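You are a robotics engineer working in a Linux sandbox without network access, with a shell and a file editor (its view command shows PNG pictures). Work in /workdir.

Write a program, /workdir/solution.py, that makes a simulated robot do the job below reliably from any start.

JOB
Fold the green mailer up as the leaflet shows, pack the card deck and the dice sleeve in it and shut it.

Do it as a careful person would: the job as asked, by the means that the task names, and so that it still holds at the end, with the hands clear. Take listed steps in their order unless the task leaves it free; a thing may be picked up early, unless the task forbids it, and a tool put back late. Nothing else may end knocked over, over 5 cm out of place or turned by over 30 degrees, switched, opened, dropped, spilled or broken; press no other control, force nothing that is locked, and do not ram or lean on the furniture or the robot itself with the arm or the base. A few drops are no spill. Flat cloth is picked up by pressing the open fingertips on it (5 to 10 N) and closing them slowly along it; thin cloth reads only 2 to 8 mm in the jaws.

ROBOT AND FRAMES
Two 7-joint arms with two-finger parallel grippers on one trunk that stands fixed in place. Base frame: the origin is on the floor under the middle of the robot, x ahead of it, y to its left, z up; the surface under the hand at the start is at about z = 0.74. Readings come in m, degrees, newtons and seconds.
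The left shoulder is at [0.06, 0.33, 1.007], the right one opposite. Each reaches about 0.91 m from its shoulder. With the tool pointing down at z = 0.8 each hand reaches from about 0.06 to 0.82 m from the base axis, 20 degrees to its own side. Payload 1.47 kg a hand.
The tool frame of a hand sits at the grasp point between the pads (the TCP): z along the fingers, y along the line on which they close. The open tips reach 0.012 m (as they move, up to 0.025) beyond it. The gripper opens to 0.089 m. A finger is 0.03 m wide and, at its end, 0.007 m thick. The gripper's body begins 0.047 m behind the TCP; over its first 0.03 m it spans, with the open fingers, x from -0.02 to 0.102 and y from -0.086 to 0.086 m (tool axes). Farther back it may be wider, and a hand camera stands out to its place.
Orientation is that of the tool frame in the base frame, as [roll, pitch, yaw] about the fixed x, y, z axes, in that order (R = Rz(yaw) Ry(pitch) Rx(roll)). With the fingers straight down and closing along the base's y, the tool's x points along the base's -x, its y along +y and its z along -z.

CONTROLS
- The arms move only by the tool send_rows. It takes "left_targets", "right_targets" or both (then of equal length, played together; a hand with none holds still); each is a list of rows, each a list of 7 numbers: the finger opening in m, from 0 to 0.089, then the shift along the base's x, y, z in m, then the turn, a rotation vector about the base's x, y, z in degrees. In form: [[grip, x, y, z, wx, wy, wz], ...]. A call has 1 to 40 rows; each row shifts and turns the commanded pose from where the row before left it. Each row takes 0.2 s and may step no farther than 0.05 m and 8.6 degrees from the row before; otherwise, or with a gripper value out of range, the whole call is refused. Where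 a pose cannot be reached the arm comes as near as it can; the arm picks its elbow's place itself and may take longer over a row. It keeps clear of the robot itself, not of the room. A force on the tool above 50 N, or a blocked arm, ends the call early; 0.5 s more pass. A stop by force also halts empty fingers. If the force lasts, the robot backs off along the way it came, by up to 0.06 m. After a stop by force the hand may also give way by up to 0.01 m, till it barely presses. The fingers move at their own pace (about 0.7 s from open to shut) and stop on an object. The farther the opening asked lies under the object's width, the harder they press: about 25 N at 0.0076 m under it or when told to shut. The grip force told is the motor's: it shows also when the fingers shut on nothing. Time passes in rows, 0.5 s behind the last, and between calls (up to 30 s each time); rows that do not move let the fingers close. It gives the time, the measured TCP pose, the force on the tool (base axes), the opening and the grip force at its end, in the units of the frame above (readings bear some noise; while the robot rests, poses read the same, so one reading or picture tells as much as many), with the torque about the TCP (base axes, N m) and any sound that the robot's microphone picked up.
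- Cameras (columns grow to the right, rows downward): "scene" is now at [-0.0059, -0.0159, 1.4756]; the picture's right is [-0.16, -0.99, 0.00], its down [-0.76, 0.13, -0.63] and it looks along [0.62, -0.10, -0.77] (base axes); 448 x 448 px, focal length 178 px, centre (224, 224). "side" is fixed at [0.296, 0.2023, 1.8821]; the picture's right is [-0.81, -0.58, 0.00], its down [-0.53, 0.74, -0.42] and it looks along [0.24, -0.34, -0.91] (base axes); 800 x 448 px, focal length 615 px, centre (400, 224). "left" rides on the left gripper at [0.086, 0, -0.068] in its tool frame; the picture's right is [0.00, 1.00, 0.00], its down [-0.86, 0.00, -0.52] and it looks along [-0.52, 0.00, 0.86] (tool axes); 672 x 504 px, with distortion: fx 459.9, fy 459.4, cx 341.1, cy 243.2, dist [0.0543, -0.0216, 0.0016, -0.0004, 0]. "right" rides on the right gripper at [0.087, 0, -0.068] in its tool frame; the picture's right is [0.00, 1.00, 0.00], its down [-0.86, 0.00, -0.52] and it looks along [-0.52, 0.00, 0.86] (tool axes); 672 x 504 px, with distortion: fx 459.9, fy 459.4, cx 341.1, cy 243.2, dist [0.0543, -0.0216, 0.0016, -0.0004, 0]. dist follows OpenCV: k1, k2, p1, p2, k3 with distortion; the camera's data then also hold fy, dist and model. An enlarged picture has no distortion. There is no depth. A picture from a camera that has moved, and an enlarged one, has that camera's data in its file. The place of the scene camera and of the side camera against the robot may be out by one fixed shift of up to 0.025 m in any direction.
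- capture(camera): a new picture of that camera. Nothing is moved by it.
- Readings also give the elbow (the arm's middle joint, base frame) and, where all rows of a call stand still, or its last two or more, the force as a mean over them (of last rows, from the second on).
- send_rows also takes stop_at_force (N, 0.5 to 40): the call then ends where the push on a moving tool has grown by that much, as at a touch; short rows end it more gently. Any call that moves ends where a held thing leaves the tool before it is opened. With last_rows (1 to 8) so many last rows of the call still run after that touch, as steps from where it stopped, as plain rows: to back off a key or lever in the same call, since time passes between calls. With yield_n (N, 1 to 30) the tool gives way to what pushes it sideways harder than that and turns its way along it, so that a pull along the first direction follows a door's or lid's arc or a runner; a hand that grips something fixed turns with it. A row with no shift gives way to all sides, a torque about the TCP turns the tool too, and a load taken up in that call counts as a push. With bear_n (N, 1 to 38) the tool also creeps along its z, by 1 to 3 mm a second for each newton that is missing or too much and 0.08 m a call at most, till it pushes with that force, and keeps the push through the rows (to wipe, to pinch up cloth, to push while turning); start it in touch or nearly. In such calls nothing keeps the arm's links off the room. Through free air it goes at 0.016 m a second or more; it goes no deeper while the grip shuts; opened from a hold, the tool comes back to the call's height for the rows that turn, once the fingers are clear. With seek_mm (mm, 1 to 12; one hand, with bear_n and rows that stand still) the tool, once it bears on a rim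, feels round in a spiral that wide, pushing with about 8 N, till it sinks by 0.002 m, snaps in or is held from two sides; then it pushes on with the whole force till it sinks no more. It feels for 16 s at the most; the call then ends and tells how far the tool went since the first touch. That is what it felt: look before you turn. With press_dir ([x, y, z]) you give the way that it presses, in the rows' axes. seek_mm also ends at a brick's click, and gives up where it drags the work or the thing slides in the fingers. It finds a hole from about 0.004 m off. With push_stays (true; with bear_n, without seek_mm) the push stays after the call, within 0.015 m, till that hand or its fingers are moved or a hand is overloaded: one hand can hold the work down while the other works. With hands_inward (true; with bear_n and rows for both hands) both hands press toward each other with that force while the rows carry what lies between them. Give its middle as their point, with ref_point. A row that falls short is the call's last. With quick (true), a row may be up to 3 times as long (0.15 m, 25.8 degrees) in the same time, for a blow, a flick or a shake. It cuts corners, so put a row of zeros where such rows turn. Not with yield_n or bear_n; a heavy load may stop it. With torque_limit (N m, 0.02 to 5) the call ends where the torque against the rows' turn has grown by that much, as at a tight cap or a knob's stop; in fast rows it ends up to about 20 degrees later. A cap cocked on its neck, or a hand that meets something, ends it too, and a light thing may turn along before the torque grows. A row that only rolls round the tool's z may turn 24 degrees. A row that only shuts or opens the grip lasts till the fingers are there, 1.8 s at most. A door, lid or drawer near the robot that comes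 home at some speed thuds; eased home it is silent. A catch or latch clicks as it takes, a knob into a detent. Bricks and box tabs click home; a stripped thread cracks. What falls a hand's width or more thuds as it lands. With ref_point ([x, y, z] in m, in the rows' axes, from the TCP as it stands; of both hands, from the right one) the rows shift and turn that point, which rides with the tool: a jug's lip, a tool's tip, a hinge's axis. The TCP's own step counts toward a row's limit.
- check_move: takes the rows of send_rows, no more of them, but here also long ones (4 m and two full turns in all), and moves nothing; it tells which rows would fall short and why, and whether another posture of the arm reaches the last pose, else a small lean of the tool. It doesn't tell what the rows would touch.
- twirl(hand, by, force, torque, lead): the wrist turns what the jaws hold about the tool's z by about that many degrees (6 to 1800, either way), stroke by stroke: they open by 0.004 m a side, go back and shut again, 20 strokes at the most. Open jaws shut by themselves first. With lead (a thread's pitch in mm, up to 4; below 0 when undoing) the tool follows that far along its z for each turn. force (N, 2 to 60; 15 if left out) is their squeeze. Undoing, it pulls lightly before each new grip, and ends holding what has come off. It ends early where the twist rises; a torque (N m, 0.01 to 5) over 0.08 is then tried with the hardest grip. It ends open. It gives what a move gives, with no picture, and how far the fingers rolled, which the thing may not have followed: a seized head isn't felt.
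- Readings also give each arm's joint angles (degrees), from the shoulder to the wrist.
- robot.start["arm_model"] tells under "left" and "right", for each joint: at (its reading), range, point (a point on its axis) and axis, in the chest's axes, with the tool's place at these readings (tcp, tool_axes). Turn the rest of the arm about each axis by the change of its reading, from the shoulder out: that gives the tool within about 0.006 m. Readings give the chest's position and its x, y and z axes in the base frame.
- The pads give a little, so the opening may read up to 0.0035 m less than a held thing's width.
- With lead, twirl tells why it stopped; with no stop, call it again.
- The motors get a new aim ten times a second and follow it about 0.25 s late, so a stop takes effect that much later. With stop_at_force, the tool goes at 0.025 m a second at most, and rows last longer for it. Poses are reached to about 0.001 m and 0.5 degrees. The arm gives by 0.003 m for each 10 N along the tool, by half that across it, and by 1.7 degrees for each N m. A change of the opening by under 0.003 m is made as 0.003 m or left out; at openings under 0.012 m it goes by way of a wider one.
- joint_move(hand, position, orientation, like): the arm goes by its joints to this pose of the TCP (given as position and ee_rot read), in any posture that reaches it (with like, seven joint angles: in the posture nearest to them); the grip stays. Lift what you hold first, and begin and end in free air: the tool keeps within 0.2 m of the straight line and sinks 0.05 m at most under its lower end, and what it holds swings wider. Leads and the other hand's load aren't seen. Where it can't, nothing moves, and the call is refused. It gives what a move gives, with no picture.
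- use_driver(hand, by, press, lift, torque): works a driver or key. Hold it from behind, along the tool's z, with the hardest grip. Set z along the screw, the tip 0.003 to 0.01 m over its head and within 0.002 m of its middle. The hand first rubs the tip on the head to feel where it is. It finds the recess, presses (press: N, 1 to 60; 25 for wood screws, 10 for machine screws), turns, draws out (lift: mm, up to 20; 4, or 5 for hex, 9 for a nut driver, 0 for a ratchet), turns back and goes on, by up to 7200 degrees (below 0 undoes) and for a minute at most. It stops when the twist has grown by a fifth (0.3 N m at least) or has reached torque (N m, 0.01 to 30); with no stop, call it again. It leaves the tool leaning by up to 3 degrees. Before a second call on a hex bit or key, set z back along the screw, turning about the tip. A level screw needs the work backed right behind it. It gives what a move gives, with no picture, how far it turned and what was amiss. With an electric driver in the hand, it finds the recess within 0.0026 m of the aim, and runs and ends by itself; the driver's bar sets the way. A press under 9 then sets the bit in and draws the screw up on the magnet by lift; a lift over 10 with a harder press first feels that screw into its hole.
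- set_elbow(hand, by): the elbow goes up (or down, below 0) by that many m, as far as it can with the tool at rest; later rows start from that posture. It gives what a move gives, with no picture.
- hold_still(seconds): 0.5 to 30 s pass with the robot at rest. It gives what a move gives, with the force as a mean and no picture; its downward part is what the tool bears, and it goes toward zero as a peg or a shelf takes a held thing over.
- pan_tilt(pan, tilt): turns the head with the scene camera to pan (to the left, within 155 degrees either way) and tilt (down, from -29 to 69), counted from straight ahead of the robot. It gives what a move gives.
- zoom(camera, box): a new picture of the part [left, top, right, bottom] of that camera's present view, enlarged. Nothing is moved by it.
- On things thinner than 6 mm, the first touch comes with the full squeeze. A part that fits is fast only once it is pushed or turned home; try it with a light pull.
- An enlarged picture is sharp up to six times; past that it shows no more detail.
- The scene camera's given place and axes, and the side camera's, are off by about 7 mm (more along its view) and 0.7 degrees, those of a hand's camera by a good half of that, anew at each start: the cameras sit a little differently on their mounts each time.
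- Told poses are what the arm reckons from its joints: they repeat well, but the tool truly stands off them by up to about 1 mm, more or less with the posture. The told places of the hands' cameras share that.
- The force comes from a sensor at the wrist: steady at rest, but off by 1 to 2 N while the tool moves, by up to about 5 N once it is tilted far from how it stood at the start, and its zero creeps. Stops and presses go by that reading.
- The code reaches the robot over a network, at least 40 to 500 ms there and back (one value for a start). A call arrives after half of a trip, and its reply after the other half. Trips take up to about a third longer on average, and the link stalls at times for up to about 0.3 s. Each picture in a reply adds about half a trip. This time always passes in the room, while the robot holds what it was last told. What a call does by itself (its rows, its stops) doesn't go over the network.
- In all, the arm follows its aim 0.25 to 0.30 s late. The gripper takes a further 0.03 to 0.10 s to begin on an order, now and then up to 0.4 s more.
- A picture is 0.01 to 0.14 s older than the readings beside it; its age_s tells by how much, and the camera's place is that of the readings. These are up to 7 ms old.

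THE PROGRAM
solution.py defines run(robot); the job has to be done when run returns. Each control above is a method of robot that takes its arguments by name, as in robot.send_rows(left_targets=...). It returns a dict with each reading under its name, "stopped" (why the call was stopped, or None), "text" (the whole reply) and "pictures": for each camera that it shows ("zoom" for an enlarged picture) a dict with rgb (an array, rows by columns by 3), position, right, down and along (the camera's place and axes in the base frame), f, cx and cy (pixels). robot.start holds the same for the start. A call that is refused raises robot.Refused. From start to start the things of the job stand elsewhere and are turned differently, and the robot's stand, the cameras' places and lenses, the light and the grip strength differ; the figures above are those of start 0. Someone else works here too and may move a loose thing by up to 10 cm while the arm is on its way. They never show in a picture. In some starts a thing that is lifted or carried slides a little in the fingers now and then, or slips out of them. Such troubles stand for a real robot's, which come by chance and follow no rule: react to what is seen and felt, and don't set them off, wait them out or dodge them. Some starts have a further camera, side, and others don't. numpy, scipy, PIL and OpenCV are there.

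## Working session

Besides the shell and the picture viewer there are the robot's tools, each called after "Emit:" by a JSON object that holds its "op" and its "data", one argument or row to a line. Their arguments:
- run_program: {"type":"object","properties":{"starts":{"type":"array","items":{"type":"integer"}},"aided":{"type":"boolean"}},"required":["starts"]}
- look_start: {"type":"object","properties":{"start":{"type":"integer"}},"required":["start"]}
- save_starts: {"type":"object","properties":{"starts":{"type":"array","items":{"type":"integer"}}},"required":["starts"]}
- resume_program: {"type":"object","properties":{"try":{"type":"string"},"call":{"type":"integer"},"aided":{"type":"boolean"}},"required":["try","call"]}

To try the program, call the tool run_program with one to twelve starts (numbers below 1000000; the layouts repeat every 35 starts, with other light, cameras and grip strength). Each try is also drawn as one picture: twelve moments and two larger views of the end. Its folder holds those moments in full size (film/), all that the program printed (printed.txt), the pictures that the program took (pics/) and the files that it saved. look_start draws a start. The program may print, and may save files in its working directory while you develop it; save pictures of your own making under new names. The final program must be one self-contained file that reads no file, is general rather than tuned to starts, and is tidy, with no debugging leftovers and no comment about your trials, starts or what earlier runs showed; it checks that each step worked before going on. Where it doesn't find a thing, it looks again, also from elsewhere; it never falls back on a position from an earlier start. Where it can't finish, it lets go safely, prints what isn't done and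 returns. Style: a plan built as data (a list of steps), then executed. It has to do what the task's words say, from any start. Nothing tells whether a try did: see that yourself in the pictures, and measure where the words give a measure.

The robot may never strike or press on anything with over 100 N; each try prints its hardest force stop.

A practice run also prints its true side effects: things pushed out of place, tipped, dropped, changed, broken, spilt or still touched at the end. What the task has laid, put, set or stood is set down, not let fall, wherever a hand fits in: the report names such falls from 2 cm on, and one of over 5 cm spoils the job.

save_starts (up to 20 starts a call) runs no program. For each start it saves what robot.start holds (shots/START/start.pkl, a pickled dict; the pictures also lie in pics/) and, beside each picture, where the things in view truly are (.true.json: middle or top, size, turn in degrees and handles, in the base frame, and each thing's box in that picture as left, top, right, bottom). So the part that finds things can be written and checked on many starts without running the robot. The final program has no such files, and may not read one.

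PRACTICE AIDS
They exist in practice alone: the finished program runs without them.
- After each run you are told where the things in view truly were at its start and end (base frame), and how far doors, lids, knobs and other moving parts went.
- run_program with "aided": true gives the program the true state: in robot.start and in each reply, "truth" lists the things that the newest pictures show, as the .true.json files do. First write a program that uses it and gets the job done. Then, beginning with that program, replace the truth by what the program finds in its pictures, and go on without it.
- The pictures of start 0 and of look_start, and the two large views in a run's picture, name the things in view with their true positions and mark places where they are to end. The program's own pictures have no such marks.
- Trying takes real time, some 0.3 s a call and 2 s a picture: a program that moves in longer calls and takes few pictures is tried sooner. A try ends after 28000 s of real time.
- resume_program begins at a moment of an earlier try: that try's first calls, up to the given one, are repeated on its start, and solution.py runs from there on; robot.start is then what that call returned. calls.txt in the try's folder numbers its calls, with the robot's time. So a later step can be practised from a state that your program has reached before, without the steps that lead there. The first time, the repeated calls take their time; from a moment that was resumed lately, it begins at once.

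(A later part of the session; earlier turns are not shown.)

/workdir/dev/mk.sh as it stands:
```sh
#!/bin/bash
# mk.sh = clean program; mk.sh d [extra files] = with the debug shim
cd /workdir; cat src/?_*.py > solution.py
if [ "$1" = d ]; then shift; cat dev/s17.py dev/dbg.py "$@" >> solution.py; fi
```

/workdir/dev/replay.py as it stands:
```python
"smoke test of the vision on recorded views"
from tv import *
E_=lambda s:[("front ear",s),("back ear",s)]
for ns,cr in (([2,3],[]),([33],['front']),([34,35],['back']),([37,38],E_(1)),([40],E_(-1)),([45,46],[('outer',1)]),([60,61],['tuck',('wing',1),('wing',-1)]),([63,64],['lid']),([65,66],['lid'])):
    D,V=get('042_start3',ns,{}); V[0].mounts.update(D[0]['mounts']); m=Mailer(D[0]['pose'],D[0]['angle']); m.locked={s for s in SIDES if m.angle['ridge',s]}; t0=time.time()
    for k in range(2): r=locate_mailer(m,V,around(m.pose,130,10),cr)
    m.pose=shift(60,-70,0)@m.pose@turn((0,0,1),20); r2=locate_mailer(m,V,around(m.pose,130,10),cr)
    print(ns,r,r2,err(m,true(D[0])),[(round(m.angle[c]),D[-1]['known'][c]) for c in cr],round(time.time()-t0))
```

View /workdir/runs/062_start151/film.png

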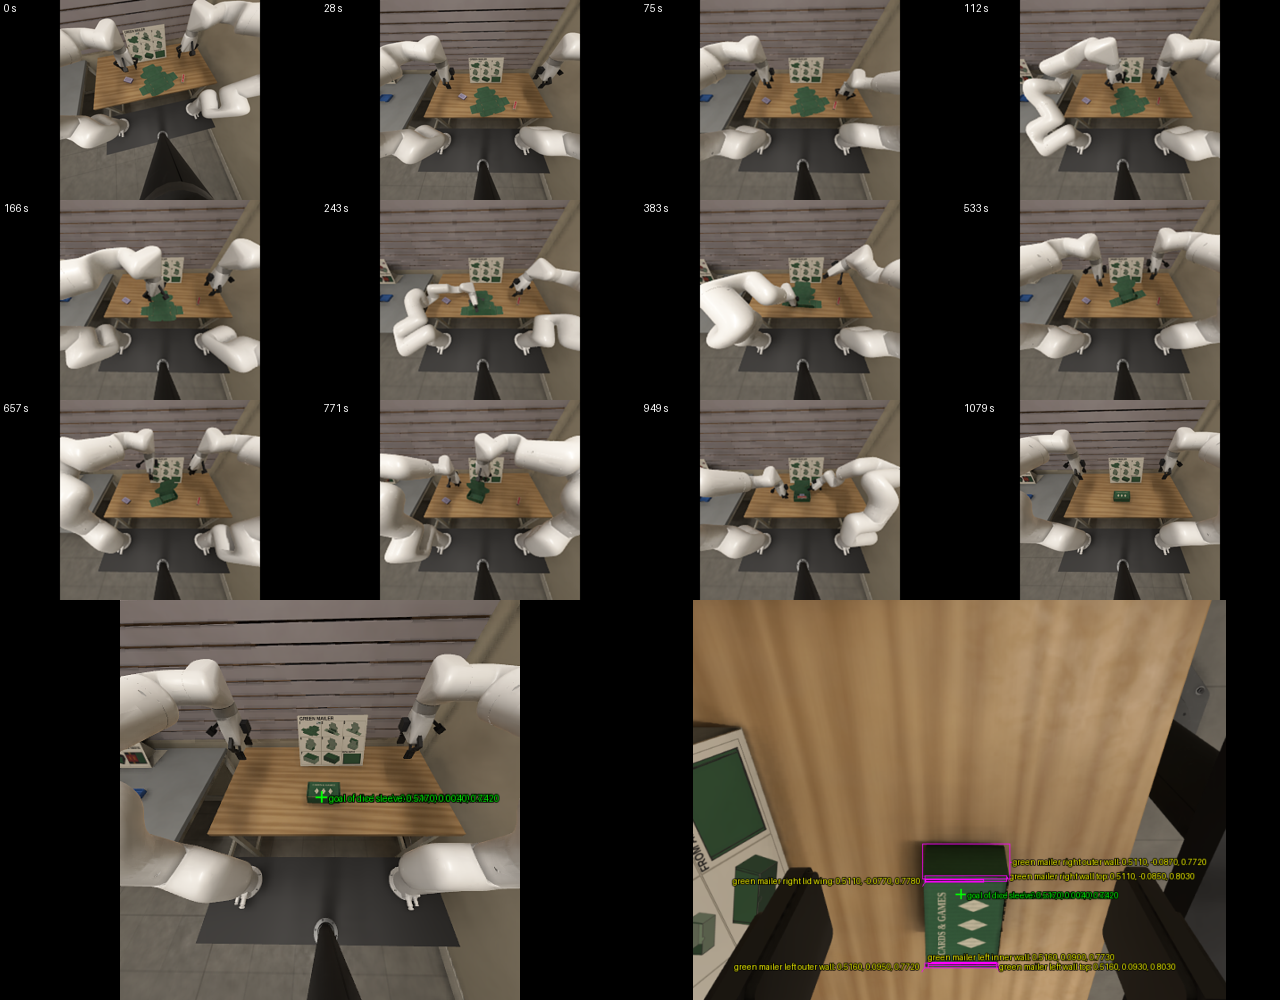

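```bash
cd /workdir && grep -n -B14 -A14 "Could not pack the card deck" runs/062_start144/log.txt | cut -c1-200; echo; grep -n -B8 -A3 "Could not pack the dice" runs/062_start142/log.txt | cut -c1-200
```

```text
267-  look pack:1291 v57 q=0.94 err=-1.2,-0.0,0.2 fr=90/90 ba=91/90 
268-swing:401<hover<find<fetch<pack:1293 t=972.5 |l e=0,0,0 F=0,0,0 g=88.4 dbox=1,0,0,-0 
269-hover:1112<find<fetch<pack:1293 t=974.0 |l e=0,0,0 F=0,0,0 g=88.4 dbox=1,0,0,-0 
270-  item card hover:1113 v58 True s=3.00 q=0.79 err=-1.4,0.0,0.7
271-  MOVED card deck [0.49, 0.411, 0.749] [0.539, 0.351, 0.749] 88.0 0
272-take:1135<fetch<pack:1293 t=976.5 |l e=0,0,0 F=0,0,0 g=88.4 dbox=1,0,0,-0 
273-take:1136<fetch<pack:1293 t=978.9 |l e=1,-1,3 F=-2,-2,8 g=89.1 dbox=1,0,0,-0 
274-take:1138<fetch<pack:1293 t=980.0 |l e=1,-1,3 F=-2,-2,8 g=89.1 dbox=1,0,0,-0 
275-  MOVED card deck [0.543, 0.346, 0.749] [0.542, 0.364, 0.749] 88.0 0
276-pinch:666<take<fetch<pack:1293 t=981.8 |l e=1,-1,3 F=0,-2,5 g=77.7 dbox=1,0,0,-0 
277-  MOVED card deck [0.542, 0.364, 0.749] [0.542, 0.373, 0.749] 88.0 0
278-pinch:666<take<fetch<pack:1293 t=983.5 |l e=1,0,2 F=2,0,4 g=69.5 dbox=1,0,0,-0 
279-  MOVED card deck [0.542, 0.373, 0.749] [0.54, 0.387, 0.749] 88.0 0
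280-pinch:667<take<fetch<pack:1293 t=985.3 |l e=1,-1,2 F=0,0,4 g=50.8 dbox=1,0,0,-0 
281:Could not pack the card deck: the left hand shut to 50.8 mm and missed its hold
282-relieve<stand_clear:759 t=986.6 |l e=0,0,1 F=-2,0,3 g=50.4 dbox=1,0,0,-0 
283-  MOVED card deck [0.54, 0.387, 0.749] [0.543, 0.375, 0.749] 94.0 0
284-stand_clear:761 t=988.5 |l e=0,1,0 F=0,1,2 g=71.5 dbox=1,0,0,-0 
285-stand_clear:762 t=990.0 |l e=0,0,0 F=0,0,0 g=70.4 dbox=1,0,0,-0 
286-  look  v60 q=0.95 err=-0.9,-0.0,0.2 fr=90/90 ba=91/90 
287-STEP 11 pack call=443
288-  item card in_tray v60 False s=0.58 q=0.00 
289-swing:401<hover<find<fetch<pack:1293 t=1013.8 |l e=0,0,0 F=0,0,1 g=88.4 dbox=1,0,0,-0 
290-hover:1112<find<fetch<pack:1293 t=1015.3 |l e=0,0,0 F=0,0,0 g=88.4 dbox=1,0,0,-0 
291-  item card hover:1113 v61 True s=2.79 q=0.89 err=-0.5,0.7,0.1
292-hover:1112<find<fetch<pack:1293 t=1018.1 |l e=0,-1,0 F=0,0,0 g=88.4 dbox=1,0,0,-0 
293-  item card hover:1113 v62 True s=2.99 q=0.75 err=-1.5,-0.2,-0.0
294-take:1135<fetch<pack:1293 t=1020.8 |l e=0,0,0 F=0,0,0 g=88.4 dbox=1,0,0,-0 
295-take:1136<fetch<pack:1293 t=1023.1 |l e=0,0,-1 F=0,0,0 g=88.4 dbox=1,0,0,-0 

282-  MOVED dice sleeve [0.735, -0.438, 0.751] [0.693, -0.403, 0.751] -154.0 0
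283-take:1135<fetch<pack:1293 t=933.6 |r e=0,0,1 F=0,0,0 g=66.0 dbox=1,1,0,-0 
284-  MOVED dice sleeve [0.693, -0.403, 0.751] [0.664, -0.38, 0.751] -154.0 0
285-take:1136<fetch<pack:1293 t=935.8 |r e=0,0,0 F=0,0,0 g=66.0 dbox=1,1,0,-0 
286-take:1138<fetch<pack:1293 t=936.8 |r e=0,0,0 F=0,0,0 g=66.0 dbox=1,1,0,-0 
287-pinch:666<take<fetch<pack:1293 t=938.4 |r e=0,0,0 F=0,0,0 g=42.8 dbox=1,1,0,-0 
288-pinch:666<take<fetch<pack:1293 t=940.1 |r e=0,0,0 F=0,0,0 g=34.8 dbox=1,1,0,-0 
289-pinch:667<take<fetch<pack:1293 t=942.0 |r e=0,0,0 F=0,0,0 g=16.0 dbox=1,1,0,-0 
290:Could not pack the dice sleeve: the right hand shut to 16.0 mm and missed its hold
291-relieve<stand_clear:759 t=943.2 |r e=0,0,0 F=0,0,0 g=16.0 dbox=1,1,0,-0 
292-stand_clear:762 t=944.7 |r e=0,0,1 F=0,0,0 g=16.0 dbox=1,1,0,-0 
293-  look  v62 q=0.95 err=-0.8,-1.3,0.5 fr=90/90 ba=91/90 
```

```bash
cd /workdir && for d in runs/062*; do echo "== $d"; awk '/^STEP 9 /{print prev} {prev=$0}' $d/log.txt | cut -c1-160; grep -E "click" $d/log.txt | sed -E 's/ t=[0-9.]+//; s/dbox=[^ ]+//' | cut -c1-170; done; grep -h '!!' runs/062*/log.txt | grep -v click | sed -E 's/ t=[0-9.]+//' | awk '{print $1,$2,$3}' | sed -E 's/:[-0-9,]+ .*//' | sort | uniq -c | sort -rn | head -20
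```

```text
== runs/062_start141
  look  v35 q=0.94 err=-0.8,-0.2,0.3 fr=88/88 ba=64/63 feL=92/92 beL=92/93 
seat_tabs<roll_side:1088 |r e=0,0,0 F=0,0,-1 g=6.8   !! heard: click, click
seat_tabs<roll_side:1088 |l e=2,0,12 F=-8,1,24 g=6.4   !! heard: click, click
== runs/062_start142
  look  v38 q=0.96 err=-0.8,-0.8,0.0 fr=88/88 ba=64/64 feL=92/92 beL=94/93 
seat_tabs<roll_side:1088 |r e=3,1,17 F=-10,-3,32 g=6.8  fr=87 !! heard: click, click
seat_tabs<roll_side:1088 |l e=3,0,15 F=-12,3,32 g=6.4   !! heard: click, click
== runs/062_start144
  look  v40 q=0.96 err=-1.2,-0.2,0.6 fr=88/88 ba=63/62 feL=92/92 beL=94/94 
seat_tabs<roll_side:1088 |r e=3,1,16 F=-12,-5,32 g=6.4  fr=87 !! heard: click, click
seat_tabs<roll_side:1088 |l e=2,0,15 F=-12,2,32 g=6.4   !! heard: click, click
== runs/062_start146
  look  v36 q=0.96 err=1.2,0.0,-0.0 fr=88/88 ba=64/63 feL=90/91 beL=92/93 
seat_tabs<roll_side:1088 |r e=2,1,13 F=-8,-3,25 g=6.3  fr=87 !! heard: click, click
seat_tabs<roll_side:1088 |l e=1,-1,11 F=-9,1,24 g=6.3   !! heard: click, click
== runs/062_start149
  look  v45 q=0.97 err=0.4,-0.9,-0.9 fr=88/87 ba=64/63 feL=92/92 beL=92/93 
seat_tabs<roll_side:1088 |r e=1,0,10 F=-8,-1,20 g=6.8  fr=87 !! heard: click, click
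seat_tabs<roll_side:1088 |l e=2,0,13 F=-9,2,27 g=6.8   !! heard: click, click
== runs/062_start151
  look  v36 q=0.97 err=-0.1,-0.2,-0.1 fr=88/88 ba=64/63 feL=90/91 beL=94/93 
seat_tabs<roll_side:1088 |r e=1,1,13 F=-9,-2,24 g=6.7  fr=87 !! heard: click, click
seat_tabs<roll_side:1088 |l e=2,-1,12 F=-10,2,24 g=6.7   !! heard: click, click
== runs/062_start152
  look  v38 q=0.96 err=-1.3,-2.0,-1.3 fr=88/88 ba=64/63 feL=92/93 beL=92/93 
seat_tabs<roll_side:1088 |r e=2,1,13 F=-10,-2,25 g=6.8  fr=87 !! heard: click, click
seat_tabs<roll_side:1088 |l e=1,0,3 F=1,3,6 g=6.8   !! heard: click, click
== runs/062_start156
  look  v38 q=0.97 err=-0.4,0.6,-0.1 fr=88/88 ba=63/62 feL=90/91 beL=92/93 
seat_tabs<roll_side:1088 |r e=3,0,17 F=-12,-4,32 g=6.8  fr=87 !! heard: click, click
seat_tabs<roll_side:1088 |l e=2,-1,15 F=-10,2,29 g=6.4   !! heard: click, click
== runs/062_start157
  look  v35 q=0.96 err=0.7,-0.1,-0.3 fr=88/88 ba=64/63 feL=90/92 beL=92/93 
seat_tabs<roll_side:1088 |r e=2,0,18 F=-14,-1,35 g=6.8  fr=87 !! heard: click, click
seat_tabs<roll_side:1088 |l e=3,0,17 F=-15,2,34 g=6.4   !! heard: click, click
== runs/062_start159
  look  v40 q=0.96 err=-0.4,-0.1,-0.5 fr=88/87 ba=65/64 feL=92/93 beL=92/92 
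seat_tabs<roll_side:1088 |r e=2,0,17 F=-12,-1,32 g=6.9  fr=87 !! heard: click, click
seat_tabs<roll_side:1088 |l e=3,0,17 F=-12,1,31 g=6.4   !! heard: click, click
     20 carry:860<put_at<roll_side
     11 set_down:1180<fetch<pack
     11 carry:860<put_at<pack
     10 set_down<clear_away
     10 carry<fold_front
      1 take<clear_away
      1 carry:860<put_at<retrieve<pack
      1 carry:860<put_at<fold_ears
      1 !! margin -186
      1 !! margin -113
      1 !! margin -106
```

```bash
cd /workdir && for d in runs/0{4[2-9],5[0-9],61,62}*; do [ -f $d/log.txt ] || continue; grep -q "slipped out" $d/log.txt || continue; echo "== $d"; grep -B2 "slipped out" $d/log.txt | cut -c1-170; done | head -120; ls -d runs/0{4[2-9],5[0-9],62}* | wc -l
```

```text
== runs/044_start10
take<clear_away:1101 t=40.6 |l e=0,0,1 F=0,0,0 g=57.9 dbox=0,-1,0,-0 held=-7,-2,58 tilt=0 
bring<clear_away:1103 t=44.0 |l e=0,1,0 F=0,0,0 g=48.9 dbox=0,-1,0,-0 held=223,52,58 tilt=0 
Could not put the card deck aside: the card deck slipped out
== runs/044_start4
take<clear_away:1101 t=94.3 |r e=0,0,0 F=0,0,0 g=25.7 dbox=1,-1,0,0 held=-4,1,19 tilt=0 
bring<clear_away:1103 t=97.3 |r e=0,0,0 F=0,0,0 g=15.9 dbox=1,-1,0,0 held=35,-2,59 tilt=0 
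Could not put the dice sleeve aside: the dice sleeve slipped out
--
take<pack:1128 t=910.9 |r e=0,0,0 F=1,1,0 g=25.7 dbox=-1,-0,0,-0 held=-2,0,19 tilt=0 iL=93
bring<pack:1138 t=915.0 |r e=0,0,0 F=1,0,0 g=15.9 dbox=-1,-0,0,-0 held=2,14,98 tilt=0 
Could not pack the dice sleeve: the dice sleeve slipped out
== runs/052_start15
take:1091<fetch<pack:1208 t=930.4 |l e=0,0,0 F=0,0,0 g=59.2 dbox=1,0,0,0 held=-10,-0,17 tilt=0 
bring:1123<fetch<pack:1208 t=936.1 |l e=0,-1,0 F=0,0,0 g=48.4 dbox=1,0,0,0 held=-72,116,94 tilt=0 
Could not pack the card deck: the card deck slipped out
--
bring:1123<fetch<pack:1208 t=1047.6 |r e=0,1,-1 F=0,-1,0 g=25.6 dbox=1,0,0,0 held=0,0,19 tilt=6 
bring:1123<fetch<pack:1208 t=1052.8 |r e=0,0,0 F=-1,-1,1 g=16.0 dbox=1,0,0,0 held=-165,-11,95 tilt=0 
Could not pack the dice sleeve: the dice sleeve slipped out
== runs/052_start4
pinch:646<take<settle<pack<fold_flaps:1269 t=1203.3 |l e=0,0,0 F=0,0,0 g=25.7 dbox=0,-0,0,-0 INdice=30,-15,32,-12,7 wR=104
take:1091<settle<pack<fold_flaps:1269 t=1206.0 |l e=0,0,0 F=0,0,0 g=15.9 dbox=0,-0,0,-0 held=-0,-10,58 tilt=0 wR=104 wL=93 tu=6
Could not fold the wings and the tuck: the dice sleeve slipped out
== runs/053_start16
pinch:648<take<clear_away:1167 t=50.4 |l e=0,0,0 F=0,0,1 g=59.2 dbox=2,1,0,1 
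take<clear_away:1167 t=53.2 |l e=0,0,0 F=0,0,0 g=48.8 dbox=2,1,0,1 held=-5,-0,57 tilt=0 
Could not put the card deck aside: the card deck slipped out
== runs/056_start38
take<clear_away:1186 t=47.6 |l e=0,1,-1 F=0,0,-1 g=59.0 dbox=3,-2,0,-0 held=-11,-0,17 tilt=0 
bring<clear_away:1188 t=50.2 |l e=0,0,0 F=0,0,0 g=49.0 dbox=3,-2,0,-0 held=-3,3,58 tilt=0 
Could not put the card deck aside: the card deck slipped out
== runs/056_start41
pinch:666<take<fetch<pack:1276 t=770.1 |l e=0,0,0 F=0,0,0 g=58.8 dbox=1,-0,0,-1 
take:1135<fetch<pack:1276 t=772.5 |l e=-1,0,0 F=0,0,0 g=48.4 dbox=1,-0,0,-1 held=-9,0,57 tilt=0 
Could not pack the card deck: the card deck slipped out
== runs/056_start42
bring:1167<fetch<pack:1276 t=805.0 |l e=0,-1,0 F=0,0,-1 g=59.2 dbox=0,0,0,-0 held=-12,-0,17 tilt=0 
bring:1167<fetch<pack:1276 t=808.6 |l e=0,0,0 F=0,-1,0 g=48.8 dbox=0,-4,0,2 held=7,126,94 tilt=0 
Could not pack the card deck: the card deck slipped out
== runs/062_start149
take:1141<fetch<pack:1293 t=921.1 |r e=0,0,0 F=0,0,0 g=25.6 dbox=-1,0,0,1 held=0,-1,20 tilt=0 
bring:1173<fetch<pack:1293 t=925.8 |r e=-1,0,0 F=0,0,0 g=16.0 dbox=-1,0,0,1 held=-123,59,102 tilt=0 
Could not pack the dice sleeve: the dice sleeve slipped out
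== runs/062_start159
take<clear_away:1193 t=60.1 |l e=0,0,0 F=0,0,-1 g=58.8 dbox=0,-2,0,0 held=-8,-1,17 tilt=0 
bring<clear_away:1195 t=63.6 |l e=0,0,0 F=0,0,0 g=48.9 dbox=0,-2,0,0 held=27,-78,58 tilt=0 
Could not put the card deck aside: the card deck slipped out
69
```

```bash
cd /workdir && dev/mk.sh && dev/py dev/replay.py | tail -2 && dev/mk.sh && python3 -m py_compile solution.py && wc -l solution.py && awk 'length>120' solution.py | wc -l && grep -nE "open\(|pickle|truth|import |debug|TODO" solution.py; grep -nE "^\s*#|  # " solution.py | grep -v -- '-----' | cut -c1-170; python3 -m pyflakes solution.py 2>&1 | head; cp solution.py dev/final_v1.py
```

```text
[63, 64] True True [-0.04  0.47 -0.05] [(90, 91.1)] 6
[65, 66] True True [ 0.59  0.13 -0.05] [(83, 83.8)] 4
1510 solution.py
0
11:import math
12:import re
14:import cv2
15:import numpy as np
16:from scipy.optimize import least_squares
17:from scipy.spatial.transform import Rotation
22:TABLE = 740.0   # height of the table's top
23:CARD = 1.5      # thickness of the card
24:CREASING = 45   # seconds for which a wall is held bent over, so that it springs back to upright
25:DOWN, OUTWARD, INWARD, FORWARD = (0, 0, -1), (1, 0, 0), (-1, 0, 0), (0, -1, 0)   # for the mailer's right half
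176:    edge = (("green",), ("wood",), ("greenness",))   # colours inside and outside the outline, and what falls across it
344:                # Lifting off a panel also counts as losing a held thing; a true loss shows in the jaws' width.
422:        if table.mean() > 0.03:   # the wood's known hue tells the colour cast
647:HOME = on_table(510, 0, -90)   # where both hands reach the mailer well for packing and shutting
658:        self.edge = None                      # x of the table's front edge
659:        self.holds = {}                       # side -> the panel or the item in that hand
660:        self.sight, self.sighted = [], None   # the latest views, and the last move before them
987:    # Each way is a list of the finger tip's (u, distance from the middle along v, z).
1002:            arms.wait(15)   # this wall gives way, and an ear that springs back too far wedges the side flap
1299:# The angles at which the lid's flaps pass into the tray.
python3.13: No module named pyflakes
```

Emit:
{"op": "run_program", "data": {
  "starts": [20,21,22,23,24,25,26,27,28,29],
  "aided": false
}}

```text
start 20: the program ran to its end; ended at 1185 s after 549 calls; force stops 0; side effects: none; picture: runs/063_start20/film.png
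truly, at the start (base frame, m): green mailer middle [0.563, -0.116, 0.741], turned -137.0 degrees; card deck middle [0.606, 0.242, 0.749], turned -119.0 degrees; green mailer inside top [0.566, -0.119, 0.742], turned -137.0 degrees; dice sleeve middle [0.504, -0.413, 0.751], turned 126.0 degrees; green mailer right inner wall middle [0.425, -0.244, 0.741], turned to -0.0 degrees (shut 90.0, open 0.0); green mailer right wall top middle [0.449, -0.222, 0.741], turned to -0.0 degrees (shut 90.0, open 0.0); green mailer left front ear middle [0.589, 0.021, 0.741], turned to -0.0 degrees (shut 90.0, open 0.0); green mailer right outer wall middle [0.474, -0.199, 0.741], turned to -0.0 degrees (shut 90.0, open 0.0); green mailer front wall middle [0.506, -0.054, 0.741], turned to 0.0 degrees (shut 90.0, open 0.0); green mailer right front ear middle [0.425, -0.131, 0.741], turned to -0.0 degrees (shut 90.0, open 0.0); green mailer right back ear middle [0.538, -0.253, 0.741], turned to 0.0 degrees (shut 90.0, open 0.0); green mailer left outer wall middle [0.652, -0.033, 0.741], turned to -0.0 degrees (shut 90.0, open 0.0); green mailer right lid wing middle [0.601, -0.312, 0.741], turned to 0.0 degrees (shut 90.0, open 0.0); green mailer left wall top middle [0.677, -0.01, 0.741], turned to 0.0 degrees (shut 90.0, open 0.0); green mailer left inner wall middle [0.701, 0.012, 0.741], turned to 0.0 degrees (shut 90.0, open 0.0); green mailer back wall middle [0.621, -0.178, 0.741], turned to -0.0 degrees (shut 90.0, open 0.0)
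truly, at the end (base frame, m): green mailer middle [0.515, 0.005, 0.741], turned -91.0 degrees; card deck middle [0.518, 0.005, 0.751], turned 89.0 degrees; green mailer inside top [0.519, 0.005, 0.742], turned -91.0 degrees; dice sleeve middle [0.5, 0.005, 0.772], turned 89.0 degrees; green mailer right wall top middle [0.514, -0.084, 0.803], turned to 88.9 degrees (shut 90.0, open 0.0); green mailer left wall top middle [0.516, 0.094, 0.803], turned to 88.6 degrees (shut 90.0, open 0.0); green mailer right outer wall middle [0.514, -0.086, 0.772], turned to 89.6 degrees (shut 90.0, open 0.0); green mailer left outer wall middle [0.516, 0.096, 0.772], turned to 89.6 degrees (shut 90.0, open 0.0); green mailer right inner wall middle [0.514, -0.081, 0.773], turned to 91.1 degrees (shut 90.0, open 0.0); green mailer right back ear middle [0.543, -0.084, 0.77], turned to 89.9 degrees (shut 90.0, open 0.0); green mailer right lid wing middle [0.514, -0.072, 0.778], turned to 103.2 degrees (shut 90.0, open 0.0); green mailer right front ear middle [0.483, -0.083, 0.771], turned to 89.8 degrees (shut 90.0, open 0.0); green mailer left inner wall middle [0.516, 0.091, 0.773], turned to 91.4 degrees (shut 90.0, open 0.0); green mailer left lid wing middle [0.516, 0.084, 0.778], turned to 99.0 degrees (shut 90.0, open 0.0); green mailer left front ear middle [0.486, 0.094, 0.771], turned to 89.5 degrees (shut 90.0, open 0.0); green mailer left back ear middle [0.545, 0.093, 0.77], turned to 89.5 degrees (shut 90.0, open 0.0)
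truly, parts that move: green mailer right inner wall turns from 90 (shut) to 0 (open) degrees: -0 at the start, -0 to 95.4 on the way, 91.1 at the end; green mailer right wall top turns from 90 (shut) to 0 (open) degrees: -0 at the start, -0 to 103.3 on the way, 88.9 at the end; green mailer left front ear turns from 90 (shut) to 0 (open) degrees: -0 at the start, -9.8 to 164.2 on the way, 89.5 at the end; green mailer right outer wall turns from 90 (shut) to 0 (open) degrees: -0 at the start, -0 to 90.5 on the way, 89.6 at the end; green mailer front wall turns from 90 (shut) to 0 (open) degrees: 0 at the start, 0 to 145.7 on the way, 89.4 at the end; green mailer right front ear turns from 90 (shut) to 0 (open) degrees: -0 at the start, -9.8 to 167.3 on the way, 89.8 at the end; green mailer right back ear turns from 90 (shut) to 0 (open) degrees: 0 at the start, -34.5 to 155.3 on the way, 89.9 at the end; green mailer left outer wall turns from 90 (shut) to 0 (open) degrees: -0 at the start, -0 to 90.4 on the way, 89.6 at the end
The mailer is folded, packed and shut.

start 21: the program ran to its end; ended at 1087 s after 570 calls; force stops 0; side effects: none; picture: runs/063_start21/film.png
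truly, at the start (base frame, m): green mailer middle [0.433, -0.193, 0.741], turned -53.0 degrees; card deck middle [0.394, 0.122, 0.749], turned 34.0 degrees; green mailer inside top [0.436, -0.191, 0.742], turned -53.0 degrees; dice sleeve middle [0.525, -0.494, 0.751], turned 158.0 degrees; green mailer left back ear middle [0.432, -0.054, 0.741], turned to 0.0 degrees (shut 90.0, open 0.0); green mailer left lid wing middle [0.504, -0.007, 0.741], turned to 0.0 degrees (shut 90.0, open 0.0); green mailer back wall middle [0.5, -0.142, 0.741], turned to -0.0 degrees (shut 90.0, open 0.0); green mailer left outer wall middle [0.359, -0.095, 0.741], turned to -0.0 degrees (shut 90.0, open 0.0); green mailer lid middle [0.567, -0.092, 0.741], turned to -0.0 degrees (shut 90.0, open 0.0); green mailer left wall top middle [0.339, -0.069, 0.741], turned to 0.0 degrees (shut 90.0, open 0.0); green mailer left inner wall middle [0.32, -0.043, 0.741], turned to 0.0 degrees (shut 90.0, open 0.0); green mailer tuck flap middle [0.631, -0.044, 0.741], turned to -0.0 degrees (shut 90.0, open 0.0); green mailer left front ear middle [0.299, -0.153, 0.741], turned to -0.0 degrees (shut 90.0, open 0.0); green mailer right front ear middle [0.434, -0.332, 0.741], turned to -0.0 degrees (shut 90.0, open 0.0); green mailer right lid wing middle [0.631, -0.176, 0.741], turned to 0.0 degrees (shut 90.0, open 0.0); green mailer right back ear middle [0.566, -0.233, 0.741], turned to 0.0 degrees (shut 90.0, open 0.0)
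truly, at the end (base frame, m): green mailer middle [0.51, 0.004, 0.741], turned -90.0 degrees; card deck middle [0.512, 0.005, 0.751], turned -90.0 degrees; dice sleeve middle [0.495, 0.005, 0.772], turned -90.0 degrees; green mailer left wall top middle [0.51, 0.093, 0.803], turned to 88.6 degrees (shut 90.0, open 0.0); green mailer right wall top middle [0.51, -0.084, 0.803], turned to 91.6 degrees (shut 90.0, open 0.0); green mailer left outer wall middle [0.51, 0.095, 0.772], turned to 89.6 degrees (shut 90.0, open 0.0); green mailer right outer wall middle [0.51, -0.087, 0.772], turned to 89.6 degrees (shut 90.0, open 0.0); green mailer left inner wall middle [0.51, 0.091, 0.773], turned to 91.4 degrees (shut 90.0, open 0.0); green mailer left lid wing middle [0.51, 0.084, 0.778], turned to 98.3 degrees (shut 90.0, open 0.0); green mailer right inner wall middle [0.51, -0.082, 0.772], turned to 88.4 degrees (shut 90.0, open 0.0); green mailer left front ear middle [0.479, 0.093, 0.771], turned to 89.5 degrees (shut 90.0, open 0.0); green mailer right front ear middle [0.48, -0.084, 0.771], turned to 89.8 degrees (shut 90.0, open 0.0); green mailer left back ear middle [0.539, 0.093, 0.77], turned to 89.5 degrees (shut 90.0, open 0.0); green mailer right lid wing middle [0.51, -0.073, 0.778], turned to 103.2 degrees (shut 90.0, open 0.0); green mailer right back ear middle [0.54, -0.084, 0.77], turned to 89.9 degrees (shut 90.0, open 0.0); green mailer lid middle [0.51, 0.004, 0.801], turned to 91.2 degrees (shut 90.0, open 0.0)
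truly, parts that move: green mailer left back ear turns from 90 (shut) to 0 (open) degrees: 0 at the start, -1.2 to 155.9 on the way, 89.5 at the end; green mailer left lid wing turns from 90 (shut) to 0 (open) degrees: 0 at the start, 0 to 172 on the way, 98.3 at the end; green mailer back wall turns from 90 (shut) to 0 (open) degrees: -0 at the start, -0.7 to 145 on the way, 91 at the end; green mailer left outer wall turns from 90 (shut) to 0 (open) degrees: -0 at the start, -0 to 90.4 on the way, 89.6 at the end; green mailer lid turns from 90 (shut) to 0 (open) degrees: -0 at the start, -0.8 to 91.2 on the way, 91.2 at the end; green mailer left wall top turns from 90 (shut) to 0 (open) degrees: 0 at the start, 0 to 103.6 on the way, 88.6 at the end; green mailer left inner wall turns from 90 (shut) to 0 (open) degrees: 0 at the start, 0 to 93.5 on the way, 91.4 at the end; green mailer tuck flap turns from 90 (shut) to 0 (open) degrees: -0 at the start, -0 to 135 on the way, 88.4 at the end
Could not put the card deck aside: the left hand shut to 50.1 mm and missed its hold
The mailer is folded, packed and shut.

start 22: the program ran to its end; ended at 1272 s after 628 calls; force stops 0; side effects: none; picture: runs/063_start22/film.png
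truly, at the start (base frame, m): green mailer middle [0.572, -0.084, 0.741], turned -84.0 degrees; card deck middle [0.644, 0.149, 0.749], turned -70.0 degrees; green mailer inside top [0.576, -0.084, 0.742], turned -84.0 degrees; dice sleeve middle [0.52, -0.507, 0.751], turned 158.0 degrees; green mailer left front ear middle [0.477, 0.018, 0.741], turned to -0.0 degrees (shut 90.0, open 0.0); green mailer left inner wall middle [0.551, 0.103, 0.741], turned to 0.0 degrees (shut 90.0, open 0.0); green mailer left wall top middle [0.555, 0.07, 0.741], turned to 0.0 degrees (shut 90.0, open 0.0); green mailer left outer wall middle [0.558, 0.037, 0.741], turned to -0.0 degrees (shut 90.0, open 0.0); green mailer front wall middle [0.488, -0.093, 0.741], turned to 0.0 degrees (shut 90.0, open 0.0); green mailer left back ear middle [0.642, 0.037, 0.741], turned to 0.0 degrees (shut 90.0, open 0.0); green mailer back wall middle [0.656, -0.074, 0.741], turned to -0.0 degrees (shut 90.0, open 0.0); green mailer left lid wing middle [0.728, 0.04, 0.741], turned to 0.0 degrees (shut 90.0, open 0.0); green mailer right front ear middle [0.502, -0.204, 0.741], turned to -0.0 degrees (shut 90.0, open 0.0); green mailer lid middle [0.739, -0.065, 0.741], turned to -0.0 degrees (shut 90.0, open 0.0); green mailer right outer wall middle [0.586, -0.205, 0.741], turned to -0.0 degrees (shut 90.0, open 0.0)
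truly, at the end (base frame, m): green mailer middle [0.515, 0.005, 0.741], turned -92.0 degrees; card deck middle [0.519, 0.002, 0.751], turned 87.0 degrees; green mailer inside top [0.519, 0.004, 0.742], turned -92.0 degrees; dice sleeve middle [0.503, 0.003, 0.772], turned -93.0 degrees; green mailer left wall top middle [0.518, 0.093, 0.803], turned to 87.7 degrees (shut 90.0, open 0.0); green mailer right wall top middle [0.512, -0.084, 0.803], turned to 88.0 degrees (shut 90.0, open 0.0); green mailer left outer wall middle [0.519, 0.096, 0.772], turned to 89.6 degrees (shut 90.0, open 0.0); green mailer right outer wall middle [0.512, -0.086, 0.772], turned to 89.6 degrees (shut 90.0, open 0.0); green mailer left inner wall middle [0.518, 0.091, 0.773], turned to 92.1 degrees (shut 90.0, open 0.0); green mailer right inner wall middle [0.512, -0.082, 0.773], turned to 92.0 degrees (shut 90.0, open 0.0); green mailer left front ear middle [0.488, 0.094, 0.771], turned to 89.5 degrees (shut 90.0, open 0.0); green mailer left lid wing middle [0.518, 0.084, 0.778], turned to 98.9 degrees (shut 90.0, open 0.0); green mailer right back ear middle [0.542, -0.085, 0.77], turned to 89.5 degrees (shut 90.0, open 0.0); green mailer right lid wing middle [0.513, -0.073, 0.778], turned to 103.2 degrees (shut 90.0, open 0.0); green mailer left back ear middle [0.548, 0.092, 0.77], turned to 89.5 degrees (shut 90.0, open 0.0); green mailer right front ear middle [0.482, -0.083, 0.771], turned to 89.7 degrees (shut 90.0, open 0.0)
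truly, parts that move: green mailer left front ear turns from 90 (shut) to 0 (open) degrees: -0 at the start, -10 to 166.5 on the way, 89.5 at the end; green mailer left inner wall turns from 90 (shut) to 0 (open) degrees: 0 at the start, 0 to 93.7 on the way, 92.1 at the end; green mailer left wall top turns from 90 (shut) to 0 (open) degrees: 0 at the start, 0 to 103.4 on the way, 87.7 at the end; green mailer left outer wall turns from 90 (shut) to 0 (open) degrees: -0 at the start, -0 to 90.4 on the way, 89.6 at the end; green mailer front wall turns from 90 (shut) to 0 (open) degrees: 0 at the start, 0 to 145.8 on the way, 89.4 at the end; green mailer left back ear turns from 90 (shut) to 0 (open) degrees: 0 at the start, -1.2 to 156.8 on the way, 89.5 at the end; green mailer back wall turns from 90 (shut) to 0 (open) degrees: -0 at the start, -0.6 to 145.6 on the way, 90.9 at the end; green mailer left lid wing turns from 90 (shut) to 0 (open) degrees: 0 at the start, 0 to 172 on the way, 98.9 at the end
Could not pack the card deck: the card deck slipped out
The mailer is folded, packed and shut.

start 23: the program ran to its end; ended at 1035 s after 561 calls; force stops 0; side effects: none; picture: runs/063_start23/film.png
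truly, at the start (base frame, m): green mailer middle [0.466, -0.051, 0.741], turned -95.0 degrees; card deck middle [0.615, 0.288, 0.749], turned 54.0 degrees; green mailer inside top [0.47, -0.051, 0.742], turned -95.0 degrees; dice sleeve middle [0.534, -0.392, 0.751], turned 58.0 degrees; green mailer right back ear middle [0.538, -0.17, 0.741], turned to 0.0 degrees (shut 90.0, open 0.0); green mailer right lid wing middle [0.625, -0.172, 0.741], turned to 0.0 degrees (shut 90.0, open 0.0); green mailer right inner wall middle [0.449, -0.238, 0.741], turned to 0.0 degrees (shut 90.0, open 0.0); green mailer right wall top middle [0.452, -0.206, 0.741], turned to 0.0 degrees (shut 90.0, open 0.0); green mailer right outer wall middle [0.455, -0.172, 0.741], turned to -0.0 degrees (shut 90.0, open 0.0); green mailer left inner wall middle [0.483, 0.136, 0.741], turned to 0.0 degrees (shut 90.0, open 0.0); green mailer left wall top middle [0.48, 0.104, 0.741], turned to 0.0 degrees (shut 90.0, open 0.0); green mailer back wall middle [0.55, -0.059, 0.741], turned to -0.0 degrees (shut 90.0, open 0.0); green mailer left outer wall middle [0.477, 0.071, 0.741], turned to -0.0 degrees (shut 90.0, open 0.0); green mailer left front ear middle [0.394, 0.068, 0.741], turned to -0.0 degrees (shut 90.0, open 0.0); green mailer lid middle [0.633, -0.066, 0.741], turned to -0.0 degrees (shut 90.0, open 0.0); green mailer right front ear middle [0.373, -0.155, 0.741], turned to -0.0 degrees (shut 90.0, open 0.0)
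truly, at the end (base frame, m): green mailer middle [0.516, 0.005, 0.741], turned -91.0 degrees; card deck middle [0.52, 0.004, 0.751], turned -92.0 degrees; green mailer inside top [0.52, 0.005, 0.742], turned -91.0 degrees; dice sleeve middle [0.502, 0.005, 0.772], turned 89.0 degrees; green mailer right wall top middle [0.514, -0.083, 0.803], turned to 88.8 degrees (shut 90.0, open 0.0); green mailer left wall top middle [0.518, 0.094, 0.803], turned to 87.8 degrees (shut 90.0, open 0.0); green mailer right outer wall middle [0.514, -0.086, 0.772], turned to 89.6 degrees (shut 90.0, open 0.0); green mailer left outer wall middle [0.518, 0.096, 0.772], turned to 89.6 degrees (shut 90.0, open 0.0); green mailer right inner wall middle [0.514, -0.081, 0.773], turned to 91.2 degrees (shut 90.0, open 0.0); green mailer left inner wall middle [0.518, 0.092, 0.773], turned to 92.2 degrees (shut 90.0, open 0.0); green mailer left lid wing middle [0.518, 0.084, 0.778], turned to 98.2 degrees (shut 90.0, open 0.0); green mailer left front ear middle [0.488, 0.095, 0.771], turned to 89.5 degrees (shut 90.0, open 0.0); green mailer right back ear middle [0.543, -0.084, 0.77], turned to 89.5 degrees (shut 90.0, open 0.0); green mailer right lid wing middle [0.514, -0.072, 0.778], turned to 103.2 degrees (shut 90.0, open 0.0); green mailer right front ear middle [0.483, -0.083, 0.771], turned to 89.5 degrees (shut 90.0, open 0.0); green mailer left back ear middle [0.548, 0.093, 0.77], turned to 89.5 degrees (shut 90.0, open 0.0)
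truly, parts that move: green mailer right back ear turns from 90 (shut) to 0 (open) degrees: 0 at the start, -34.8 to 155.7 on the way, 89.5 at the end; green mailer right lid wing turns from 90 (shut) to 0 (open) degrees: 0 at the start, 0 to 172 on the way, 103.2 at the end; green mailer right inner wall turns from 90 (shut) to 0 (open) degrees: 0 at the start, 0 to 94.7 on the way, 91.2 at the end; green mailer right wall top turns from 90 (shut) to 0 (open) degrees: 0 at the start, 0 to 103 on the way, 88.8 at the end; green mailer right outer wall turns from 90 (shut) to 0 (open) degrees: -0 at the start, -0 to 90.4 on the way, 89.6 at the end; green mailer left inner wall turns from 90 (shut) to 0 (open) degrees: 0 at the start, 0 to 106.5 on the way, 92.2 at the end; green mailer left wall top turns from 90 (shut) to 0 (open) degrees: 0 at the start, 0 to 103.3 on the way, 87.8 at the end; green mailer back wall turns from 90 (shut) to 0 (open) degrees: -0 at the start, -0.6 to 145.7 on the way, 91 at the end
Could not pack the dice sleeve: the right hand shut to 16.0 mm and missed its hold
The mailer is folded, packed and shut.

start 24: the program ran to its end; ended at 1107 s after 530 calls; force stops 0; side effects: none; picture: runs/063_start24/film.png
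truly, at the start (base frame, m): green mailer middle [0.5, -0.088, 0.741], turned -81.0 degrees; card deck middle [0.481, 0.259, 0.749], turned 167.0 degrees; green mailer inside top [0.504, -0.087, 0.742], turned -81.0 degrees; dice sleeve middle [0.534, -0.481, 0.751], turned -49.0 degrees; green mailer left inner wall middle [0.471, 0.098, 0.741], turned to 0.0 degrees (shut 90.0, open 0.0); green mailer left wall top middle [0.476, 0.066, 0.741], turned to 0.0 degrees (shut 90.0, open 0.0); green mailer left outer wall middle [0.481, 0.033, 0.741], turned to -0.0 degrees (shut 90.0, open 0.0); green mailer left front ear middle [0.401, 0.01, 0.741], turned to -0.0 degrees (shut 90.0, open 0.0); green mailer left back ear middle [0.564, 0.035, 0.741], turned to 0.0 degrees (shut 90.0, open 0.0); green mailer front wall middle [0.416, -0.101, 0.741], turned to 0.0 degrees (shut 90.0, open 0.0); green mailer left lid wing middle [0.65, 0.042, 0.741], turned to 0.0 degrees (shut 90.0, open 0.0); green mailer right front ear middle [0.435, -0.211, 0.741], turned to -0.0 degrees (shut 90.0, open 0.0); green mailer back wall middle [0.583, -0.075, 0.741], turned to -0.0 degrees (shut 90.0, open 0.0); green mailer right wall top middle [0.523, -0.241, 0.741], turned to 0.0 degrees (shut 90.0, open 0.0); green mailer right outer wall middle [0.518, -0.208, 0.741], turned to -0.0 degrees (shut 90.0, open 0.0); green mailer right inner wall middle [0.528, -0.274, 0.741], turned to 0.0 degrees (shut 90.0, open 0.0)
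truly, at the end (base frame, m): green mailer middle [0.512, 0.005, 0.741], turned -89.0 degrees; card deck middle [0.515, 0.005, 0.751], turned 91.0 degrees; green mailer inside top [0.516, 0.005, 0.742], turned -89.0 degrees; dice sleeve middle [0.498, 0.004, 0.772], turned -89.0 degrees; green mailer left wall top middle [0.511, 0.094, 0.803], turned to 87.5 degrees (shut 90.0, open 0.0); green mailer right wall top middle [0.513, -0.084, 0.803], turned to 89.1 degrees (shut 90.0, open 0.0); green mailer left outer wall middle [0.511, 0.096, 0.772], turned to 89.6 degrees (shut 90.0, open 0.0); green mailer right outer wall middle [0.513, -0.086, 0.772], turned to 89.6 degrees (shut 90.0, open 0.0); green mailer left inner wall middle [0.511, 0.091, 0.773], turned to 92.5 degrees (shut 90.0, open 0.0); green mailer right inner wall middle [0.513, -0.081, 0.773], turned to 90.9 degrees (shut 90.0, open 0.0); green mailer left lid wing middle [0.511, 0.084, 0.778], turned to 99.0 degrees (shut 90.0, open 0.0); green mailer left front ear middle [0.48, 0.093, 0.771], turned to 89.5 degrees (shut 90.0, open 0.0); green mailer left back ear middle [0.54, 0.094, 0.77], turned to 89.5 degrees (shut 90.0, open 0.0); green mailer right lid wing middle [0.513, -0.072, 0.778], turned to 103.2 degrees (shut 90.0, open 0.0); green mailer right back ear middle [0.542, -0.083, 0.77], turned to 89.9 degrees (shut 90.0, open 0.0); green mailer lid middle [0.512, 0.005, 0.801], turned to 91.1 degrees (shut 90.0, open 0.0)
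truly, parts that move: green mailer left inner wall turns from 90 (shut) to 0 (open) degrees: 0 at the start, 0 to 106.4 on the way, 92.5 at the end; green mailer left wall top turns from 90 (shut) to 0 (open) degrees: 0 at the start, 0 to 103.8 on the way, 87.5 at the end; green mailer left outer wall turns from 90 (shut) to 0 (open) degrees: -0 at the start, -0 to 90.4 on the way, 89.6 at the end; green mailer left front ear turns from 90 (shut) to 0 (open) degrees: -0 at the start, -10.1 to 166.2 on the way, 89.5 at the end; green mailer left back ear turns from 90 (shut) to 0 (open) degrees: 0 at the start, -1.2 to 157.1 on the way, 89.5 at the end; green mailer front wall turns from 90 (shut) to 0 (open) degrees: 0 at the start, 0 to 145.9 on the way, 89.2 at the end; green mailer left lid wing turns from 90 (shut) to 0 (open) degrees: 0 at the start, 0 to 172 on the way, 99 at the end; green mailer right front ear turns from 90 (shut) to 0 (open) degrees: -0 at the start, -10.1 to 166.1 on the way, 89.7 at the end
The mailer is folded, packed and shut.

start 25: the program ran to its end; ended at 1133 s after 540 calls; force stops 0; side effects: none; picture: runs/063_start25/film.png
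truly, at the start (base frame, m): green mailer middle [0.53, -0.082, 0.741], turned -83.0 degrees; card deck middle [0.6, 0.262, 0.749], turned 31.0 degrees; green mailer inside top [0.534, -0.082, 0.742], turned -83.0 degrees; dice sleeve middle [0.678, -0.273, 0.751], turned -44.0 degrees; green mailer right inner wall middle [0.553, -0.269, 0.741], turned to 0.0 degrees (shut 90.0, open 0.0); green mailer right wall top middle [0.549, -0.236, 0.741], turned to 0.0 degrees (shut 90.0, open 0.0); green mailer right outer wall middle [0.545, -0.203, 0.741], turned to -0.0 degrees (shut 90.0, open 0.0); green mailer right front ear middle [0.462, -0.203, 0.741], turned to -0.0 degrees (shut 90.0, open 0.0); green mailer right back ear middle [0.626, -0.183, 0.741], turned to 0.0 degrees (shut 90.0, open 0.0); green mailer left inner wall middle [0.506, 0.105, 0.741], turned to 0.0 degrees (shut 90.0, open 0.0); green mailer left wall top middle [0.511, 0.072, 0.741], turned to 0.0 degrees (shut 90.0, open 0.0); green mailer left front ear middle [0.434, 0.019, 0.741], turned to -0.0 degrees (shut 90.0, open 0.0); green mailer left outer wall middle [0.515, 0.039, 0.741], turned to -0.0 degrees (shut 90.0, open 0.0); green mailer right lid wing middle [0.711, -0.166, 0.741], turned to 0.0 degrees (shut 90.0, open 0.0); green mailer left back ear middle [0.598, 0.039, 0.741], turned to 0.0 degrees (shut 90.0, open 0.0); green mailer front wall middle [0.446, -0.093, 0.741], turned to 0.0 degrees (shut 90.0, open 0.0)
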